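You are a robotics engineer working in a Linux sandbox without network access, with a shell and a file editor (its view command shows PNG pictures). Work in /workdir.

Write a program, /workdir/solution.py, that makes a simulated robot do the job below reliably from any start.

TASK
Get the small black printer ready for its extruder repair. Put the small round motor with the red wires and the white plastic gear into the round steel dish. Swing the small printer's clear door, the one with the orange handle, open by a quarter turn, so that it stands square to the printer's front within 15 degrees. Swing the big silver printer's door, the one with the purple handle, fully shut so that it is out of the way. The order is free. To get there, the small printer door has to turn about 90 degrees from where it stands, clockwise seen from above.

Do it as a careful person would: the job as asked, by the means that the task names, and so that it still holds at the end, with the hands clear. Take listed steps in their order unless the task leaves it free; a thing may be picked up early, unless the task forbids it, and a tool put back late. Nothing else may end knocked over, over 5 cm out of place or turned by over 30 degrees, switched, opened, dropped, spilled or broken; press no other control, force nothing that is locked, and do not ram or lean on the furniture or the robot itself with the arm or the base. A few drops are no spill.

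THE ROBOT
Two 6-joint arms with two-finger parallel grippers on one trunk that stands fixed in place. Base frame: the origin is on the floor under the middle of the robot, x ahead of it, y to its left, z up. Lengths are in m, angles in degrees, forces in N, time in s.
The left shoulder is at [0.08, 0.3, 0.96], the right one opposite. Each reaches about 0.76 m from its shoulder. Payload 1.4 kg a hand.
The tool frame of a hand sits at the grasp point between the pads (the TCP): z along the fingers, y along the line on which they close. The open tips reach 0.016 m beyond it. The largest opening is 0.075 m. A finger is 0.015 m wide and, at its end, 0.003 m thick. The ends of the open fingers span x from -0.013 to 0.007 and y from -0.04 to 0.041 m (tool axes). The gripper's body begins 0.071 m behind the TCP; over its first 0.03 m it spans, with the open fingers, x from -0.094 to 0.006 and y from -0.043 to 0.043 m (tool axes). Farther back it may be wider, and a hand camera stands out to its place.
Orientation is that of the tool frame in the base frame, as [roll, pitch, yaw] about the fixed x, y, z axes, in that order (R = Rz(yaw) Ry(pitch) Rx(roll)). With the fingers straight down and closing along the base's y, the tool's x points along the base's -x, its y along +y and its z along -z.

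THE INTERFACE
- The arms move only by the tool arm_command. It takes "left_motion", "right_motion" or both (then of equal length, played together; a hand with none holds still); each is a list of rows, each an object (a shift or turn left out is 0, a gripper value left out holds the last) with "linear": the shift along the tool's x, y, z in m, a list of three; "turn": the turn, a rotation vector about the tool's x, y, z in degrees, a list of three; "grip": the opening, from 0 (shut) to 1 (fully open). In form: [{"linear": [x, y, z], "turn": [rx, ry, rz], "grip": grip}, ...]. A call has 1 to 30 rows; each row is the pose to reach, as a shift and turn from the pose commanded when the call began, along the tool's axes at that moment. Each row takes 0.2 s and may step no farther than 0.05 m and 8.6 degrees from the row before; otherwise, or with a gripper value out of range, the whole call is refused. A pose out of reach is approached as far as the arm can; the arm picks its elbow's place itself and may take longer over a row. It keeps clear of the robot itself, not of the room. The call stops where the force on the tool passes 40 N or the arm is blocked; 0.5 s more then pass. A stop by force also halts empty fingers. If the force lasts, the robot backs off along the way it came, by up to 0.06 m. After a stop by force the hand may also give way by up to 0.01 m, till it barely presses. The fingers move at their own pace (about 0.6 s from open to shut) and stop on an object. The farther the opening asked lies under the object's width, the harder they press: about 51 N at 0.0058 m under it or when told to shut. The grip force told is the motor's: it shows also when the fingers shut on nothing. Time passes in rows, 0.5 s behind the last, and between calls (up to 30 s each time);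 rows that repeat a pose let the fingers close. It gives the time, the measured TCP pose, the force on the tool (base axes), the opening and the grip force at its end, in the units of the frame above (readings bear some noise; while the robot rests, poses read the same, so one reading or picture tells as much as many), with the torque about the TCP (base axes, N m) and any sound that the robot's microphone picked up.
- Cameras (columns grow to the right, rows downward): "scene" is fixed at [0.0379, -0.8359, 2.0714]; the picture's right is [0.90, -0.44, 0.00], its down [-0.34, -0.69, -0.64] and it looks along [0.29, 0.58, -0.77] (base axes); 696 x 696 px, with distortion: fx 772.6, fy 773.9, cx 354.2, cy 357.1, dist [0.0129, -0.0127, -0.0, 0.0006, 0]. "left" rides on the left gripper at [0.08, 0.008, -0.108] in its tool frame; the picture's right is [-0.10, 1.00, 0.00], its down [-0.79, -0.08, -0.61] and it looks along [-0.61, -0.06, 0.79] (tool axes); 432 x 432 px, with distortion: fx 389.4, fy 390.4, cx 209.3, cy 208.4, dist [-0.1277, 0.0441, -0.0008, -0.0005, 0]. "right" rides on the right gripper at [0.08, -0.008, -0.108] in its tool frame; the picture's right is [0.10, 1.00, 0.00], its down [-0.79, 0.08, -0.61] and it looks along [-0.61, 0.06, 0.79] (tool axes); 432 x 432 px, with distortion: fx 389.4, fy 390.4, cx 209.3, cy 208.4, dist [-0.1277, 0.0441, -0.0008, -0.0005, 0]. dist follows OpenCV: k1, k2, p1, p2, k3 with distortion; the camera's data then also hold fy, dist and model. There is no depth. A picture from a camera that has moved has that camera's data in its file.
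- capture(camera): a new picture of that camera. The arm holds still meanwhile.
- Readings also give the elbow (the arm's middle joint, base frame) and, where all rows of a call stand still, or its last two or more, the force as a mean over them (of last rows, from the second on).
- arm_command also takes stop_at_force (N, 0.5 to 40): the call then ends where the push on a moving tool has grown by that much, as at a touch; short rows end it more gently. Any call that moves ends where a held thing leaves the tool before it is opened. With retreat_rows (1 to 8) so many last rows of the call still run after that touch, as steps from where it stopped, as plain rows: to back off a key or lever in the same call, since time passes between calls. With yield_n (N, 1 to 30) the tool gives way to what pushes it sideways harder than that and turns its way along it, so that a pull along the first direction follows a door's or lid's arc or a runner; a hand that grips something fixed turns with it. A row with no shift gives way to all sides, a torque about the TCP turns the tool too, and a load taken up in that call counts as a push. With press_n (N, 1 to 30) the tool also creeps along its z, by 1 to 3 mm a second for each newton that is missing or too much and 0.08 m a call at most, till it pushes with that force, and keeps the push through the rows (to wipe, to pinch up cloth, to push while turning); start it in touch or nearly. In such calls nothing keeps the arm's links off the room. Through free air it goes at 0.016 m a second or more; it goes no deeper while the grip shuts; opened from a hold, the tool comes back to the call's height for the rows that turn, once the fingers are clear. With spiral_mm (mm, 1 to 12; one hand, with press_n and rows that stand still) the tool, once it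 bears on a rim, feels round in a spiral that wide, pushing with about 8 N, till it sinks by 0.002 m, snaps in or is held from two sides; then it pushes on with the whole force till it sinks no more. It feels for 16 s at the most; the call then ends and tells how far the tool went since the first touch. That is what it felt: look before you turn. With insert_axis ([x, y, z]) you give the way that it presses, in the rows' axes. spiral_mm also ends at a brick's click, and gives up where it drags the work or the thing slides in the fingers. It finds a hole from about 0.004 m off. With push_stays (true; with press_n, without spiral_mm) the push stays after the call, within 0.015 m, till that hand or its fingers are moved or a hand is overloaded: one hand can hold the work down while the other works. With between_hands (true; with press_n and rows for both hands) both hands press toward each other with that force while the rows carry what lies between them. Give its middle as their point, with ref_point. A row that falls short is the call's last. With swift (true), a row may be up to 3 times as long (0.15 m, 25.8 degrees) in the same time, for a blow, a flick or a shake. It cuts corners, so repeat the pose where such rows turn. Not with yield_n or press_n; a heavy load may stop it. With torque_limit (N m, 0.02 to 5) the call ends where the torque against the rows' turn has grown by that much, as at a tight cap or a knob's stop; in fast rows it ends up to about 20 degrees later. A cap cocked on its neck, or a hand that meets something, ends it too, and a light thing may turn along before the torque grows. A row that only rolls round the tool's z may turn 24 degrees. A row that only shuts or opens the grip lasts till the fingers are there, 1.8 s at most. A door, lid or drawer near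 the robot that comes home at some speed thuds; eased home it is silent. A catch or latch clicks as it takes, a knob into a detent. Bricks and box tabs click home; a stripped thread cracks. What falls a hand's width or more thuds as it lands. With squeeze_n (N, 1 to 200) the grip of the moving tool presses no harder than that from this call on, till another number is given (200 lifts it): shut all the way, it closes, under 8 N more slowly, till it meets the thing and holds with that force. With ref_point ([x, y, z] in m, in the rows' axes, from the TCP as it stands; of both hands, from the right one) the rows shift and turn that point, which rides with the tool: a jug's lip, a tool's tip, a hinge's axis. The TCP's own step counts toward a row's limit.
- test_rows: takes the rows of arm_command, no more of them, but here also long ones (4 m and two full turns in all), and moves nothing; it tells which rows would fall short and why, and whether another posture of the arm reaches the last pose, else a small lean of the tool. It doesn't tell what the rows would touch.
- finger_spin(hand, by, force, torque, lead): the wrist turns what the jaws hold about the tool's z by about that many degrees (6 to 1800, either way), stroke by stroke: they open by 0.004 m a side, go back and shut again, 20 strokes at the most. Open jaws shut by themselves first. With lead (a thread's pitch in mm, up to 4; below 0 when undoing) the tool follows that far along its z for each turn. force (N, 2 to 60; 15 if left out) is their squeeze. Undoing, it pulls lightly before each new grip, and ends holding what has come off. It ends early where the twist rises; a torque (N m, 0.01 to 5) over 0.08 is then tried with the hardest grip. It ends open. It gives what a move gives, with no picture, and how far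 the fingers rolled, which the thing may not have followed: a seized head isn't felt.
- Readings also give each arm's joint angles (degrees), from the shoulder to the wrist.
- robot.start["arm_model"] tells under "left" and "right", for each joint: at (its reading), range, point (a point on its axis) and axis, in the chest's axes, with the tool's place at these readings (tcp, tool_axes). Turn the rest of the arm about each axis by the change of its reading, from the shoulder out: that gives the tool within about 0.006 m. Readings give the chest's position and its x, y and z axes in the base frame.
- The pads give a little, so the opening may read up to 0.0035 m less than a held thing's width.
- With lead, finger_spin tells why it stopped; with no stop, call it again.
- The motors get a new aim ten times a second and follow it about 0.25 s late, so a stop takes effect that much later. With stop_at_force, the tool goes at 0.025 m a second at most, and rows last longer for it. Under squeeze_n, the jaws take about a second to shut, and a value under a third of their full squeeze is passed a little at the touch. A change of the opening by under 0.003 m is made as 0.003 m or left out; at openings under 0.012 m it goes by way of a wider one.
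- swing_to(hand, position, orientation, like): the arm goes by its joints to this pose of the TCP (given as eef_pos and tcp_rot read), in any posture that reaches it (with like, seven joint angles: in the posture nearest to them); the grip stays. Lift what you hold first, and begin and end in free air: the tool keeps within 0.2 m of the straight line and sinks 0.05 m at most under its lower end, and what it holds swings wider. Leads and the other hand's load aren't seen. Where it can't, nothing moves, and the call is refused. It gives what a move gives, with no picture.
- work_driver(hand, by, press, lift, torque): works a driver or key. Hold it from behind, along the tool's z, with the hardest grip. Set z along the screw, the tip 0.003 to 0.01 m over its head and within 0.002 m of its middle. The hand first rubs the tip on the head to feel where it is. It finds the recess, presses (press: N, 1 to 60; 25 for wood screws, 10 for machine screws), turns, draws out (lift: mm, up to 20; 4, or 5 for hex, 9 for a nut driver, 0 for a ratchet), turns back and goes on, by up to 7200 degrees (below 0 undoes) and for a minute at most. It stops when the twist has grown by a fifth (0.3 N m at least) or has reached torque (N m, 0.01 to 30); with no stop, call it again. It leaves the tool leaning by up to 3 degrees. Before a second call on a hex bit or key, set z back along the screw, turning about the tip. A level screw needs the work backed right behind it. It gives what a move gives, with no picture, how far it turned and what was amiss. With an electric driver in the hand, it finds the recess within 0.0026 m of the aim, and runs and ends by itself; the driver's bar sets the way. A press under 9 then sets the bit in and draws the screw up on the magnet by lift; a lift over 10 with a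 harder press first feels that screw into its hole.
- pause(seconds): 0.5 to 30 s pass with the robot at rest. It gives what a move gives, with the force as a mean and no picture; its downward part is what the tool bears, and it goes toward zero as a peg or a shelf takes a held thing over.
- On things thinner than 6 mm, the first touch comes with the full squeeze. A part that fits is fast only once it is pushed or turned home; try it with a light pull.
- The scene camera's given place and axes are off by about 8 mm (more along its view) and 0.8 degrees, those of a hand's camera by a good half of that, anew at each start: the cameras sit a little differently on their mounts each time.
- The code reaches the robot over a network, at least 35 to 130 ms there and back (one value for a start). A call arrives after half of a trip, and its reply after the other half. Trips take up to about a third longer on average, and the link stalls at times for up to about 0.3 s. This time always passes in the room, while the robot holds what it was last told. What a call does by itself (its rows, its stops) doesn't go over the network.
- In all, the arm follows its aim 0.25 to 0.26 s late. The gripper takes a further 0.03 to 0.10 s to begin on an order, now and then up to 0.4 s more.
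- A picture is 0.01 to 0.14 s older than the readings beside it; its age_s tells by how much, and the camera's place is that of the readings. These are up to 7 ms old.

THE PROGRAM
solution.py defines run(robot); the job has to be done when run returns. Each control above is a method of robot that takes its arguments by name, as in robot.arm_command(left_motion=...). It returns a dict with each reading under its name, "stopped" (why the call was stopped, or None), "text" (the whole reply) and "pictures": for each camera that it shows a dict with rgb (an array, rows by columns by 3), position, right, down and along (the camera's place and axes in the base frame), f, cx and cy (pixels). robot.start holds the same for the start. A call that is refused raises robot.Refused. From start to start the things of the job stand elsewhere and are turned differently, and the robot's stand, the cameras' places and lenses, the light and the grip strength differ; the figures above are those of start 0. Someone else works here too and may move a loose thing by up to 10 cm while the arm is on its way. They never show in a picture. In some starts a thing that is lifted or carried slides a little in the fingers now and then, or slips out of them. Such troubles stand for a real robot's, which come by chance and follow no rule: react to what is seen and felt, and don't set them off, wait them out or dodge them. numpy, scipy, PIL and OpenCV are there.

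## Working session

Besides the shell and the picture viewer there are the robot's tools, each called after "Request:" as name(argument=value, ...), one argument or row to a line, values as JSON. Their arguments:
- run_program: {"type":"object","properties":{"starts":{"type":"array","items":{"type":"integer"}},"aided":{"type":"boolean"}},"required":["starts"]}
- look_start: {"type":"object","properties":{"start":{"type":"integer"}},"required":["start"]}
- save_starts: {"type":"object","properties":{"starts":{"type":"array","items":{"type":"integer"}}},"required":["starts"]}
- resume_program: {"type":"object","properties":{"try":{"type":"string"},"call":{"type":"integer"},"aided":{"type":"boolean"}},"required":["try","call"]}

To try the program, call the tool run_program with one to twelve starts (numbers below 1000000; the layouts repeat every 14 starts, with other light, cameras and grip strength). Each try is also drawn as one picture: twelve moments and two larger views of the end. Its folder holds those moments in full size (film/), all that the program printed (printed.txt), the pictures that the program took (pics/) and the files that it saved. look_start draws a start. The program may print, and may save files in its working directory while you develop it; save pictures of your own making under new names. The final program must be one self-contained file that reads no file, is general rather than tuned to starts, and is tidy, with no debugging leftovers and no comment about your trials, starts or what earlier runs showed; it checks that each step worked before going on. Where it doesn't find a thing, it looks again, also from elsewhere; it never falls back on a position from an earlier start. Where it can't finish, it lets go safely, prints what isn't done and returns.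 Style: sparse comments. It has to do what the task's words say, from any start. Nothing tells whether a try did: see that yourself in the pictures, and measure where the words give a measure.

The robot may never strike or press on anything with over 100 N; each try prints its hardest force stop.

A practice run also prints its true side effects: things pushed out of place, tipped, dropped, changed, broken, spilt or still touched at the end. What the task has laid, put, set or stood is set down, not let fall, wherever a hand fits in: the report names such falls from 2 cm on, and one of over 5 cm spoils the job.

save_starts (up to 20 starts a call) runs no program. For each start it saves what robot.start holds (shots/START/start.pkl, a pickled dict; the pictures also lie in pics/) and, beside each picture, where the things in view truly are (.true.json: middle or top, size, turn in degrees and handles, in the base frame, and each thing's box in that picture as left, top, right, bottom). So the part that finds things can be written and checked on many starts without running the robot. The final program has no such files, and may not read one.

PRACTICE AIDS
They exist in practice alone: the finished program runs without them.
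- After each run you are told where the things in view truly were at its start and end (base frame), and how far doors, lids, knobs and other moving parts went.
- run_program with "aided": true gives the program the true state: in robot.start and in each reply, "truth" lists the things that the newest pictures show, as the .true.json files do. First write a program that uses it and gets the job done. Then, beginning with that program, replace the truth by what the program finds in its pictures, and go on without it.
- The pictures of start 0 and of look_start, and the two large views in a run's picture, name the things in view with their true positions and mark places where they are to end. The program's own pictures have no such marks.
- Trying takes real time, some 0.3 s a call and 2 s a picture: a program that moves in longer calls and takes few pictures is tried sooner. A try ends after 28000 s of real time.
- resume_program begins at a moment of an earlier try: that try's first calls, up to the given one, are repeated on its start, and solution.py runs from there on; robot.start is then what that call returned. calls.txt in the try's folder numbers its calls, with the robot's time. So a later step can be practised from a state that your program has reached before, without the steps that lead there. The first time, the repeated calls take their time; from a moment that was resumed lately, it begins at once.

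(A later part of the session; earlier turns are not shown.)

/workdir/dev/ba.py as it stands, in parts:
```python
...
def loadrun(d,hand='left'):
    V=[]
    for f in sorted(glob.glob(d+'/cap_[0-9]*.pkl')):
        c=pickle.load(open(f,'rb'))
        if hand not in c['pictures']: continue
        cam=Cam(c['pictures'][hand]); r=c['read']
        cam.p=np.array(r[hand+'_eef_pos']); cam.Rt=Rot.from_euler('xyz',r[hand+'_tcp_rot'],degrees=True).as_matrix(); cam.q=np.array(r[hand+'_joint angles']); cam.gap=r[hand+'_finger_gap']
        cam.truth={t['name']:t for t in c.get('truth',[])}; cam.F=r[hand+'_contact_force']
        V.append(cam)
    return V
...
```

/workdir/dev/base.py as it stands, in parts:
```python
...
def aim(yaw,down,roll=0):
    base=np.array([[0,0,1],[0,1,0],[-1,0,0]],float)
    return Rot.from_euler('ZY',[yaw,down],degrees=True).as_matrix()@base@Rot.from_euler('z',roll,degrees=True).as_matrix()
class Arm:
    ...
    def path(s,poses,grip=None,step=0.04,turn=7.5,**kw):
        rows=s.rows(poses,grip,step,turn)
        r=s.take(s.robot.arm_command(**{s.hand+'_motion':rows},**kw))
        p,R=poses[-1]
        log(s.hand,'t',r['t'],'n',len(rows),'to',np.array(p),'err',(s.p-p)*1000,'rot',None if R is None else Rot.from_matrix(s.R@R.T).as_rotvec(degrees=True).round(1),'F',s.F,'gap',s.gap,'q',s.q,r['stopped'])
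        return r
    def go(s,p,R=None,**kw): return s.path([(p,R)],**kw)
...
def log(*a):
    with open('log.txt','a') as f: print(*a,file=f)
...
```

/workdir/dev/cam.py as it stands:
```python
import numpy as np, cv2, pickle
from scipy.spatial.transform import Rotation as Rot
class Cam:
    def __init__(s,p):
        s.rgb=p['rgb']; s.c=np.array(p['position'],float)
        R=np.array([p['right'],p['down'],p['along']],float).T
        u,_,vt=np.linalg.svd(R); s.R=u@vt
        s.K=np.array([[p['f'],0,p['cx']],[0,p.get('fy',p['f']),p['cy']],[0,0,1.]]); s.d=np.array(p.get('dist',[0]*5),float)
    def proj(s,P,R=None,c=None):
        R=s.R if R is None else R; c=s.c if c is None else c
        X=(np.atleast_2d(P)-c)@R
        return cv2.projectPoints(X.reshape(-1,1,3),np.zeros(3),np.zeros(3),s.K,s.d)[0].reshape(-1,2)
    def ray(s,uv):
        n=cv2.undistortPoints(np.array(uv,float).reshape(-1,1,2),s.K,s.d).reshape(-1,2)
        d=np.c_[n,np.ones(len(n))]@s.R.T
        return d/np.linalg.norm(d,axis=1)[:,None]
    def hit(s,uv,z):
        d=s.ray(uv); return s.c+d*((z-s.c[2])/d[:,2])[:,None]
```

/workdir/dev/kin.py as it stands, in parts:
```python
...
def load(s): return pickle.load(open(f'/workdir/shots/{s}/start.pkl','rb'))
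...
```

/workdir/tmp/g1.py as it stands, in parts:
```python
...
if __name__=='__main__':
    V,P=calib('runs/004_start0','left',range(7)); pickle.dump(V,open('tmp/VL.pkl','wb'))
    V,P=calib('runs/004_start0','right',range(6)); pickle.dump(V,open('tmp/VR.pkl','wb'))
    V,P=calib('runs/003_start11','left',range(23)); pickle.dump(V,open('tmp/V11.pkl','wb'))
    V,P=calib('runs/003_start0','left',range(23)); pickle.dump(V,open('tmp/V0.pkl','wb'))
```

```bash
cd /workdir; cat > dev/t4.py <<'E'
def run(robot):
    L=Arm(robot,'left'); R=Arm(robot,'right')
    T={t['name']:t for t in robot.start['truth']}
    k=[0]
    def see(A,p,Q,**kw):
        r=A.go(p,Q,**kw); c=robot.capture(camera=A.hand); c['read']=r
        pickle.dump(c,open(f'cap_{k[0]:02d}.pkl','wb')); k[0]+=1
    h=np.array(T['small printer door']['handles'][0]); m=np.array(T['small round motor']['centre'])
    see(L,[0.36,0.30,0.98],aim(0,90))
    see(L,[0.27,0.40,0.98],aim(0,90))
    see(L,[0.26,0.25,0.98],aim(-10,90))
    see(L,[0.30,0.13,0.98],aim(-30,90))
    see(L,[0.40,0.10,0.98],aim(-30,90))
    see(L,[0.42,0.20,0.92],aim(-15,90))
    see(L,m+[0,0,0.07],aim(-15,90))
    see(L,m+[0,0,0.07],aim(45,90))
    see(L,m+[0,0,0.07],aim(-75,90))
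    see(L,[0.38,0.28,0.98],aim(0,70))
    see(L,[0.42,0.26,1.02],aim(5,45))
    see(L,[0.45,0.35,1.05],aim(-8,40))
    see(L,[0.48,0.18,0.98],aim(15,30))
    see(L,h+[-0.2,0.03,-0.01],aim(0,20))
    Q=aim(-6,-5)
    see(L,h-0.12*Q[:,2]+[0,0,-0.03],Q)
    see(L,h-0.06*Q[:,2],Q)
    see(L,[0.45,0.3,1.1],aim(10,-10))
    L.go([0.36,0.30,0.98],aim(0,70))
    h=np.array(T['big printer door']['handles'][0])
    R.go([0.32,-0.3,0.95],aim(0,70))
    see(R,[0.30,-0.33,0.98],aim(10,50))
    see(R,[0.28,-0.42,1.08],aim(10,50))
    see(R,[0.28,-0.52,1.00],aim(15,42))
    see(R,[0.26,-0.62,1.04],aim(18,40))
    Q=aim(28,0)
    see(R,h-0.2*Q[:,2],aim(25,25))
    see(R,h-0.1*Q[:,2]+[0,0,-0.03],Q)
    see(R,h-0.06*Q[:,2],Q)
E
cat dev/base.py dev/t4.py > solution.py
```

```text
(no output)
```

Request:
run_program(
  starts=[11,7,12,9],
  aided=true,
)

```text
start 11: the program ran to its end; ended at 46 s after 50 calls; force stops 0; side effects: none; picture: runs/005_start11/film.png
truly, at the start (base frame, m): small round motor middle [0.485, 0.118, 0.76], turned -93.0 degrees; steel parts dish middle [0.424, 0.24, 0.766], turned -45.0 degrees; white gear middle [0.328, 0.303, 0.757], turned 92.0 degrees; small printer door middle [0.762, 0.281, 1.002], turned to 0.0 degrees (shut 0.0, open 115.0); big printer door middle [0.682, -0.415, 1.038], turned to 70.0 degrees (shut 0.0, open 160.0); glue stick middle [0.414, 0.428, 0.798], turned -45.0 degrees; label maker power button middle [0.569, 0.354, 0.79], slid to -0.0 (shut 0.0, open 0.002); label maker middle [0.582, 0.322, 0.775], turned -31.0 degrees; label maker print button middle [0.617, 0.325, 0.79], slid to -0.0 (shut 0.0, open 0.002); steel drive gear middle [0.586, 0.171, 0.754], turned -15.0 degrees;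 printer print button middle [0.64, -0.223, 0.796], slid to -0.0 (shut 0.0, open 0.002); printer heat button middle [0.654, -0.237, 0.796], slid to -0.0 (shut 0.0, open 0.002); printer home button middle [0.669, -0.251, 0.796], slid to -0.0 (shut 0.0, open 0.002); purple spacer middle [0.62, 0.17, 0.753], turned -3.0 degrees; printer bed button middle [0.683, -0.264, 0.796], slid to -0.0 (shut 0.0, open 0.002); 12 mm screw middle [0.524, 0.066, 0.752], turned -163.0 degrees
truly, at the end (base frame, m): small round motor middle [0.485, 0.118, 0.76], turned -93.0 degrees; steel parts dish middle [0.424, 0.24, 0.766], turned -45.0 degrees; white gear middle [0.328, 0.303, 0.757], turned 92.0 degrees; small printer door middle [0.762, 0.281, 1.002], turned to 0.0 degrees (shut 0.0, open 115.0); big printer door middle [0.682, -0.415, 1.038], turned to 70.0 degrees (shut 0.0, open 160.0); label maker power button middle [0.569, 0.354, 0.79], slid to -0.0 (shut 0.0, open 0.002); printed block middle [0.417, 0.502, 0.76], turned -45.0 degrees; label maker middle [0.582, 0.322, 0.775], turned -31.0 degrees; label maker print button middle [0.617, 0.325, 0.79], slid to -0.0 (shut 0.0, open 0.002); steel drive gear middle [0.586, 0.171, 0.754], turned -15.0 degrees; purple spacer middle [0.62, 0.17, 0.753], turned -3.0 degrees; failed print middle [0.426, 0.621, 0.756], turned -70.0 degrees; black feed tube middle [0.7, 0.448, 0.837]; small printer print button middle [0.711, 0.273, 0.791], slid to -0.0 (shut 0.0, open 0.002); press handle middle [0.312, 0.708, 0.954], slid to -0.0 (shut 0.0, open 0.058); spool stand roller middle [0.673, 0.501, 0.811], turned to 1.0 degrees (shut 0.0, open 360.0)
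truly, parts that move: small printer door turns from 0 (shut) to 115 (open) degrees: 0 at the start, 0 to 0 on the way, 0 at the end; big printer door turns from 0 (shut) to 160 (open) degrees: 70 at the start, 70 to 70 on the way, 70 at the end; label maker power button slides from 0 (shut) to 2 (open) mm: -0 at the start, -0 to -0 on the way, -0 at the end; label maker print button slides from 0 (shut) to 2 (open) mm: -0 at the start, -0 to -0 on the way, -0 at the end; printer print button slides from 0 (shut) to 2 (open) mm: -0 at the start, -0 to -0 on the way, -0 at the end; printer heat button slides from 0 (shut) to 2 (open) mm: -0 at the start, -0 to -0 on the way, -0 at the end; printer home button slides from 0 (shut) to 2 (open) mm: -0 at the start, -0 to -0 on the way, -0 at the end; printer bed button slides from 0 (shut) to 2 (open) mm: -0 at the start, -0 to -0 on the way, -0 at the end

start 7: the program ran to its end; ended at 45 s after 50 calls; force stops 0; side effects: none; picture: runs/005_start7/film.png
truly, at the start (base frame, m): small round motor middle [0.465, 0.047, 0.76], turned -146.0 degrees; steel parts dish middle [0.375, 0.127, 0.766], turned -135.0 degrees; white gear middle [0.401, 0.263, 0.757], turned -33.0 degrees; small printer door middle [0.762, 0.21, 1.002], turned to 0.0 degrees (shut 0.0, open 115.0); big printer door middle [0.682, -0.485, 1.038], turned to 70.0 degrees (shut 0.0, open 160.0); glue stick middle [0.414, 0.357, 0.798], turned -45.0 degrees; large brass insert middle [0.417, 0.431, 0.772], slid to 0.0 (shut 0.0, open 0.006); printed block middle [0.417, 0.431, 0.76], turned -45.0 degrees; filament end middle [0.349, 0.428, 0.752], turned -37.0 degrees; label maker power button middle [0.569,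 0.283, 0.79], slid to -0.0 (shut 0.0, open 0.002); printed block middle [0.361, 0.488, 0.76], turned -45.0 degrees; label maker middle [0.582, 0.251, 0.775], turned -31.0 degrees; label maker print button middle [0.617, 0.254, 0.79], slid to -0.0 (shut 0.0, open 0.002); printer print button middle [0.64, -0.294, 0.796], slid to -0.0 (shut 0.0, open 0.002); printer heat button middle [0.654, -0.308, 0.796], slid to -0.0 (shut 0.0, open 0.002); brass standoff middle [0.536, -0.105, 0.752], turned -113.0 degrees
truly, at the end (base frame, m): small round motor middle [0.465, 0.047, 0.76], turned -146.0 degrees; steel parts dish middle [0.375, 0.127, 0.766], turned -135.0 degrees; white gear middle [0.401, 0.263, 0.757], turned -33.0 degrees; small printer door middle [0.762, 0.21, 1.002], turned to 0.0 degrees (shut 0.0, open 115.0); big printer door middle [0.682, -0.485, 1.038], turned to 70.0 degrees (shut 0.0, open 160.0); glue stick middle [0.414, 0.357, 0.798], turned -45.0 degrees; filament end middle [0.349, 0.428, 0.752], turned -37.0 degrees; printed block middle [0.417, 0.431, 0.76], turned -45.0 degrees; label maker power button middle [0.569, 0.283, 0.79], slid to -0.0 (shut 0.0, open 0.002); printed block middle [0.361, 0.488, 0.76], turned -45.0 degrees; label maker middle [0.582, 0.251, 0.775], turned -31.0 degrees; label maker print button middle [0.617, 0.254, 0.79], slid to -0.0 (shut 0.0, open 0.002); press handle middle [0.312, 0.637, 0.954], slid to -0.0 (shut 0.0, open 0.058); failed print middle [0.426, 0.55, 0.756], turned -70.0 degrees; pliers middle [0.218, 0.542, 0.758], turned -41.0 degrees; steel drive gear middle [0.586, 0.1, 0.754], turned -15.0 degrees
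truly, parts that move: small printer door turns from 0 (shut) to 115 (open) degrees: 0 at the start, 0 to 0 on the way, 0 at the end; big printer door turns from 0 (shut) to 160 (open) degrees: 70 at the start, 70 to 70 on the way, 70 at the end; large brass insert slides from 0 (shut) to 6 (open) mm: 0 at the start, 0 to 0 on the way, 0 at the end; label maker power button slides from 0 (shut) to 2 (open) mm: -0 at the start, -0 to -0 on the way, -0 at the end; label maker print button slides from 0 (shut) to 2 (open) mm: -0 at the start, -0 to -0 on the way, -0 at the end; printer print button slides from 0 (shut) to 2 (open) mm: -0 at the start, -0 to -0 on the way, -0 at the end; printer heat button slides from 0 (shut) to 2 (open) mm: -0 at the start, -0 to -0 on the way, -0 at the end; threaded rod turns from 0 (shut) to 360 (open) degrees: -0 at the start, -0 to -0 on the way, -0 at the end

start 12: the program ran to its end; ended at 43 s after 50 calls; force stops 0; side effects: none; picture: runs/005_start12/film.png
truly, at the start (base frame, m): small round motor middle [0.444, 0.148, 0.76], turned -32.0 degrees; steel parts dish middle [0.424, 0.311, 0.766], turned -45.0 degrees; white gear middle [0.279, 0.416, 0.757], turned 61.0 degrees; small printer door middle [0.762, 0.352, 1.002], turned to 0.0 degrees (shut 0.0, open 115.0); big printer door middle [0.682, -0.344, 1.038], turned to 70.0 degrees (shut 0.0, open 160.0); glue stick middle [0.414, 0.499, 0.798], turned -45.0 degrees; 6 mm screw middle [0.555, 0.201, 0.752], turned -9.0 degrees; label maker power button middle [0.569, 0.425, 0.79], slid to -0.0 (shut 0.0, open 0.002); steel drive gear middle [0.586, 0.241, 0.754], turned -15.0 degrees; steel pin middle [0.582, 0.208, 0.751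], turned -55.0 degrees; 12 mm screw middle [0.524, 0.137, 0.752], turned -163.0 degrees; steel pin middle [0.59, 0.221, 0.751], turned -25.0 degrees; steel pin middle [0.59, 0.214, 0.751], turned -31.0 degrees; label maker middle [0.582, 0.393, 0.775], turned -31.0 degrees; label maker print button middle [0.617, 0.395, 0.79], slid to -0.0 (shut 0.0, open 0.002); 3 mm screw middle [0.517, 0.112, 0.752], turned 36.0 degrees
truly, at the end (base frame, m): small round motor middle [0.444, 0.148, 0.76], turned -32.0 degrees; steel parts dish middle [0.424, 0.311, 0.766], turned -45.0 degrees; white gear middle [0.279, 0.416, 0.757], turned 61.0 degrees; small printer door middle [0.762, 0.352, 1.002], turned to 0.0 degrees (shut 0.0, open 115.0); big printer door middle [0.682, -0.344, 1.038], turned to 70.0 degrees (shut 0.0, open 160.0); glue stick middle [0.414, 0.499, 0.798], turned -45.0 degrees; label maker power button middle [0.569, 0.425, 0.79], slid to -0.0 (shut 0.0, open 0.002); steel drive gear middle [0.586, 0.241, 0.754], turned -15.0 degrees; label maker middle [0.582, 0.393, 0.775], turned -31.0 degrees; label maker print button middle [0.617, 0.395, 0.79], slid to -0.0 (shut 0.0, open 0.002); 34 mm screw middle [0.55, 0.147, 0.752], turned 96.0 degrees; large brass insert middle [0.417, 0.573, 0.772], slid to 0.0 (shut 0.0, open 0.006); filament end middle [0.349, 0.569, 0.752], turned -37.0 degrees; printed block middle [0.417, 0.573, 0.76], turned -45.0 degrees; purple spacer middle [0.62, 0.24, 0.753], turned -3.0 degrees; 34 mm screw middle [0.553, 0.111, 0.752], turned 41.0 degrees
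truly, parts that move: small printer door turns from 0 (shut) to 115 (open) degrees: 0 at the start, 0 to 0 on the way, 0 at the end; big printer door turns from 0 (shut) to 160 (open) degrees: 70 at the start, 70 to 70 on the way, 70 at the end; label maker power button slides from 0 (shut) to 2 (open) mm: -0 at the start, -0 to -0 on the way, -0 at the end; label maker print button slides from 0 (shut) to 2 (open) mm: -0 at the start, -0 to -0 on the way, -0 at the end; printer heat button slides from 0 (shut) to 2 (open) mm: -0 at the start, -0 to -0 on the way, -0 at the end; printer home button slides from 0 (shut) to 2 (open) mm: -0 at the start, -0 to -0 on the way, -0 at the end; printer bed button slides from 0 (shut) to 2 (open) mm: -0 at the start, -0 to -0 on the way, -0 at the end; printer light button slides from 0 (shut) to 2 (open) mm: -0 at the start, -0 to -0 on the way, -0 at the end

start 9: the program ran to its end; ended at 44 s after 50 calls; force stops 0; side effects: none; picture: runs/005_start9/film.png
truly, at the start (base frame, m): small round motor middle [0.38, 0.113, 0.76], turned 141.0 degrees; steel parts dish middle [0.354, 0.24, 0.766], turned -45.0 degrees; white gear middle [0.283, 0.353, 0.757], turned 169.0 degrees; small printer door middle [0.691, 0.281, 1.002], turned to 0.0 degrees (shut 0.0, open 115.0); big printer door middle [0.611, -0.415, 1.038], turned to 70.0 degrees (shut 0.0, open 160.0); label maker power button middle [0.498, 0.354, 0.79], slid to -0.0 (shut 0.0, open 0.002); glue stick middle [0.343, 0.428, 0.798], turned -45.0 degrees; label maker middle [0.511, 0.322, 0.775], turned -31.0 degrees; label maker print button middle [0.547, 0.325, 0.79], slid to -0.0 (shut 0.0, open 0.002); printer print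 button middle [0.569, -0.223, 0.796], slid to -0.0 (shut 0.0, open 0.002); printer heat button middle [0.583, -0.237, 0.796], slid to -0.0 (shut 0.0, open 0.002); steel drive gear middle [0.515, 0.171, 0.754], turned -15.0 degrees; printer home button middle [0.598, -0.251, 0.796], slid to -0.0 (shut 0.0, open 0.002); 6 mm screw middle [0.484, 0.13, 0.752], turned -9.0 degrees; printer bed button middle [0.613, -0.264, 0.796], slid to -0.0 (shut 0.0, open 0.002); steel pin middle [0.519, 0.151, 0.751], turned -25.0 degrees
truly, at the end (base frame, m): small round motor middle [0.38, 0.113, 0.76], turned 141.0 degrees; steel parts dish middle [0.354, 0.24, 0.766], turned -45.0 degrees; white gear middle [0.283, 0.353, 0.757], turned 169.0 degrees; small printer door middle [0.691, 0.281, 1.002], turned to 0.0 degrees (shut 0.0, open 115.0); big printer door middle [0.611, -0.415, 1.038], turned to 70.0 degrees (shut 0.0, open 160.0); glue stick middle [0.343, 0.428, 0.798], turned -45.0 degrees; label maker middle [0.511, 0.322, 0.775], turned -31.0 degrees; label maker print button middle [0.547, 0.325, 0.79], slid to -0.0 (shut 0.0, open 0.002); printed block middle [0.346, 0.502, 0.76], turned -45.0 degrees; purple spacer middle [0.549, 0.17, 0.753], turned -3.0 degrees; black feed tube middle [0.63, 0.448, 0.837]; printed block middle [0.29, 0.559, 0.76], turned -45.0 degrees; spool stand roller middle [0.603, 0.501, 0.811], turned to 1.0 degrees (shut 0.0, open 360.0); filament spool middle [0.61, 0.56, 0.904], turned -97.0 degrees; 50 mm screw middle [0.542, 0.074, 0.752], turned -131.0 degrees; 48 mm screw middle [0.544, 0.061, 0.752], turned -147.0 degrees
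truly, parts that move: small printer door turns from 0 (shut) to 115 (open) degrees: 0 at the start, 0 to 0 on the way, 0 at the end; big printer door turns from 0 (shut) to 160 (open) degrees: 70 at the start, 70 to 70 on the way, 70 at the end; label maker power button slides from 0 (shut) to 2 (open) mm: -0 at the start, -0 to -0 on the way, -0 at the end; label maker print button slides from 0 (shut) to 2 (open) mm: -0 at the start, -0 to -0 on the way, -0 at the end; printer print button slides from 0 (shut) to 2 (open) mm: -0 at the start, -0 to -0 on the way, -0 at the end; printer heat button slides from 0 (shut) to 2 (open) mm: -0 at the start, -0 to -0 on the way, -0 at the end; printer home button slides from 0 (shut) to 2 (open) mm: -0 at the start, -0 to -0 on the way, -0 at the end; printer bed button slides from 0 (shut) to 2 (open) mm: -0 at the start, -0 to -0 on the way, -0 at the end
```

```bash
cd /workdir
cat > tmp/f1.py <<'E'
import sys; sys.path.insert(0,'/workdir/dev')
from ba import *
from PIL import Image
rows=[]
for s,hand in ((11,'left'),(12,'left'),(9,'right')):
    V=loadrun(f'runs/005_start{s}',hand)
    G=[]
    for v in V:
        g=np.log(cv2.GaussianBlur(v.rgb.astype(np.float32).mean(2),(0,0),0.7)+10)
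        G.append(np.hypot(cv2.Sobel(g,-1,1,0),cv2.Sobel(g,-1,0,1)))
    G=np.array(G); m=np.clip(np.sqrt(G).mean(0)*200,0,255).astype(np.uint8)
    a=V[-1].rgb
    a=(255*(a/255.)**0.5).astype(np.uint8)
    rows.append(np.vstack([cv2.resize(x[120:330,20:420],None,fx=1.4,fy=1.4,interpolation=cv2.INTER_CUBIC) for x in (np.dstack([m]*3),a)]))
Image.fromarray(np.hstack(rows)).save('tmp/a.png')
E
python3 tmp/f1.py
```

```text
(no output)
```

View /workdir/tmp/a.png

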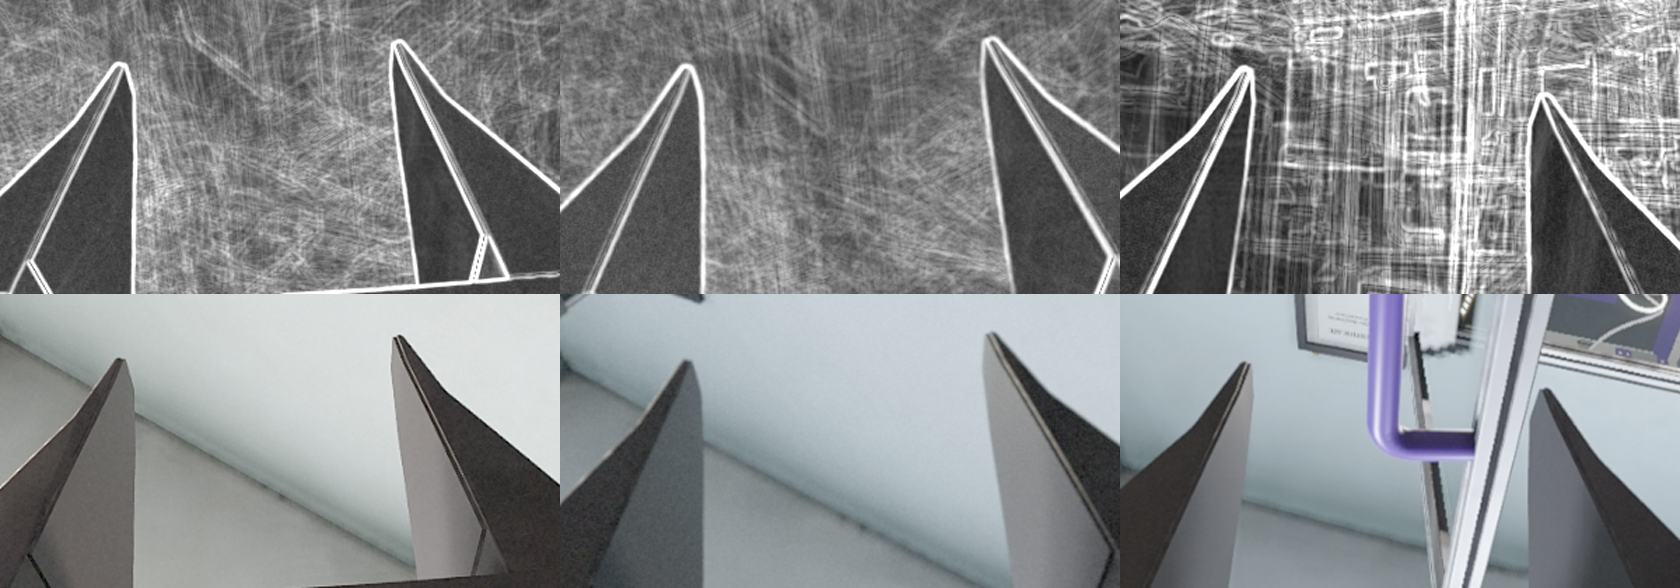

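```bash
cd /workdir; cat > dev/fing.py <<'E'
import sys; sys.path.insert(0,'/workdir/dev')
from ba import *
from scipy.ndimage import map_coordinates, gaussian_filter
from scipy.optimize import minimize
from PIL import Image
np.set_printoptions(precision=2,suppress=True)
def edge(V):
    G=[]
    for v in V:
        g=np.log(cv2.GaussianBlur(v.rgb.astype(np.float32).mean(2),(0,0),0.7)+10)
        G.append(np.sqrt(np.hypot(cv2.Sobel(g,-1,1,0),cv2.Sobel(g,-1,0,1))))
    return np.mean(G,0)
S=[]
for d,hand in [(f'runs/005_start{s}',h) for s in (12,11,7,9) for h in ('left','right')]+[('runs/003_start0','left'),('runs/004_start0','right')]:
    V=[v for v in loadrun(d,hand) if v.gap>0.074]; v=V[0]
    c=Cam.__new__(Cam); c.K,c.d=v.K,v.d; c.R=v.Rt.T@v.R; c.c=v.Rt.T@(v.c-v.p); c.E=edge(V); c.name=d+hand; c.rgb=V[-1].rgb; S.append(c)
for s in range(20):
    st=load(s); v=Cam(st['pictures']['right']); Rt=Rot.from_euler('xyz',st['right_tcp_rot'],degrees=True).as_matrix()
    c=Cam.__new__(Cam); c.K,c.d=v.K,v.d; c.R=Rt.T@v.R; c.c=Rt.T@(v.c-st['right_eef_pos']); c.E=edge([v]); c.name=f's{s}'; c.rgb=v.rgb
    if s not in (0,7,9,11,12): S.append(c)
c=S[0]; print(c.c,c.R)
def onplane(c,uv,ax,val):
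    d=c.ray(uv); return c.c+d*((val-c.c[ax])/d[:,ax])[:,None]
inner=onplane(c,[(45,330),(110.5,168),(113,168),(121,192),(122,330)],1,-0.0375); print(inner*1000)
outer=onplane(c,[(107,168),(78,218),(20,266)],0,inner[1,0]); print(outer*1000)
M=np.vstack([inner,outer]); M[:,1]*=-1
segs=[(1,2),(2,3),(3,4),(5,6),(6,7),(5,1),(0,1)]
def pts(M):
    P=np.vstack([M[a]+np.linspace(0,1,n)[:,None]*(M[b]-M[a]) for (a,b),n in zip(segs,(2,8,16,14,12,2,10))])
    return np.vstack([P,P*[1,-1,1]])
def score(c,M,t,E):
    uv=c.proj(pts(M),c=c.c+t/1000); return map_coordinates(E,[uv[:,1],uv[:,0]],order=1,mode='nearest').mean()
def fitmount(c,M):
    E=gaussian_filter(c.E,2)-gaussian_filter(c.E,8); g=np.arange(-9,9.1,1.5)
    best=max(((score(c,M,np.array([a,b,d]),E),a,b,d) for a in g for b in g for d in g))
    c.E1=gaussian_filter(c.E,1)
    r=minimize(lambda t:-score(c,M,t,c.E1),best[1:],method='Nelder-Mead',options=dict(initial_simplex=np.array(best[1:])+np.vstack([np.zeros(3),np.eye(3)]),xatol=0.02,fatol=1e-5))
    c.t=r.x; c.s=-r.fun
for it in range(3):
    for c in S: fitmount(c,M)
    mean=np.mean([c.t for c in S],0); print('mean',mean,'std',np.std([c.t for c in S],0))
    M[:,[0,2]]-=mean[[0,2]]/1000
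    for c in S: c.t[[0,2]]-=mean[[0,2]]
    def mk(x):
        N=M.copy(); N[:5,[0,2]]+=x[:10].reshape(5,2)/1000; N[5:,[1,2]]+=x[10:].reshape(3,2)/1000; return N
    r=minimize(lambda x:-np.mean([score(c,mk(x),c.t,c.E1) for c in S[:10]])+0.002*(x**2).sum(),np.zeros(16),method='Powell',options=dict(xtol=0.02,ftol=1e-4))
    M=mk(r.x); print(M*1000)
for c in S: print(c.name,c.t,round(c.s,2))
ims=[]
for c in S[:3]+S[10:13]:
    a=cv2.resize((255*(c.rgb/255.)**0.6).astype(np.uint8),None,fx=2,fy=2)
    for u in c.proj(pts(M),c=c.c+c.t/1000): cv2.circle(a,tuple(np.round(u*2+0.5).astype(int)),1,(255,0,0),-1)
    ims.append(a[260:560,120:720])
Image.fromarray(np.vstack([np.hstack(ims[:3]),np.hstack(ims[3:])])).save('tmp/a.png')
E
time python3 dev/fing.py
```

```text
[ 0.08  0.01 -0.11] [[-0.1  -0.79 -0.61]
 [ 1.   -0.08 -0.06]
 [ 0.   -0.61  0.79]]
[[  7.15 -37.5  -55.91]
 [  4.6  -37.5   19.39]
 [  2.86 -37.5   22.17]
 [ -9.82 -37.5   23.61]
 [-43.64 -37.5  -20.43]]
[[  4.6  -38.96  19.63]
 [  4.6  -42.31 -10.65]
 [  4.6  -54.59 -31.45]]
mean [-2.48 -0.22  4.85] std [4.12 3.82 5.39]
[[  9.76  37.5  -60.74]
 [  5.99  37.5   15.01]
 [  4.63  37.5   17.29]
 [ -7.76  37.5   19.38]
 [-40.72  37.5  -25.53]
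 [  7.08  38.14  13.79]
 [  7.08  43.75 -14.62]
 [  7.08  53.58 -36.39]]
mean [-0.44 -0.29  1.28] std [3.66 3.11 4.8 ]
[[ 10.71  37.5  -61.94]
 [  5.17  37.5   14.85]
 [  4.83  37.5   16.02]
 [ -7.42  37.5   18.37]
 [-39.88  37.5  -27.01]
 [  7.52  38.22  12.1 ]
 [  7.52  43.75 -15.39]
 [  7.52  53.22 -37.41]]
mean [-0.14 -0.37  0.15] std [3.82 3.02 5.37]
[[ 11.49  37.5  -61.94]
 [  4.61  37.5   15.38]
 [  4.91  37.5   15.84]
 [ -7.32  37.5   18.2 ]
 [-39.49  37.5  -27.24]
 [  7.66  38.26  11.82]
 [  7.66  43.76 -15.52]
 [  7.66  53.19 -37.57]]
runs/005_start12left [-5.35 -4.53  5.68] 1.04
runs/005_start12right [-8.06 -6.19  9.08] 1.2
runs/005_start11left [ 0.48  2.6  -6.11] 1.17
runs/005_start11right [ 0.83  0.02 -3.45] 1.35
runs/005_start7left [-4.05 -2.98  6.22] 1.13
runs/005_start7right [-0.92  4.72  1.22] 1.24
runs/005_start9left [-1.52 -4.22  3.89] 1.03
runs/005_start9right [-0.17 -2.9   8.54] 1.32
runs/003_start0left [ 0.19 -0.91 -7.52] 1.03
runs/004_start0right [ 0.67 -0.15 -3.39] 1.26
s1 [-0.45  0.27  3.14] 1.28
s2 [ 1.89 -1.19 -5.5 ] 1.13
s3 [-1.49  0.04 -2.12] 1.02
s4 [ 5.64  3.14 -7.3 ] 1.14
s5 [ 5.7  -2.02  2.48] 1.12
s6 [-0.57  2.36 -3.15] 1.16
s8 [ 2.46  1.72 -1.86] 1.14
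s10 [ 6.08 -2.36 -1.59] 1.14
s13 [ 7.68  0.75 -9.4 ] 1.14
s14 [0.33 3.   1.76] 1.2
s15 [ 1.93  4.65 -1.3 ] 1.13
s16 [-5.53 -6.26 -0.95] 1.11
s17 [-5.3   1.76 12.03] 1.09
s18 [ 2.55 -1.8  -1.13] 1.14
s19 [-3.01  1.15  0.72] 1.17
real	0m28.876s
user	0m28.572s
sys	0m0.153s
```

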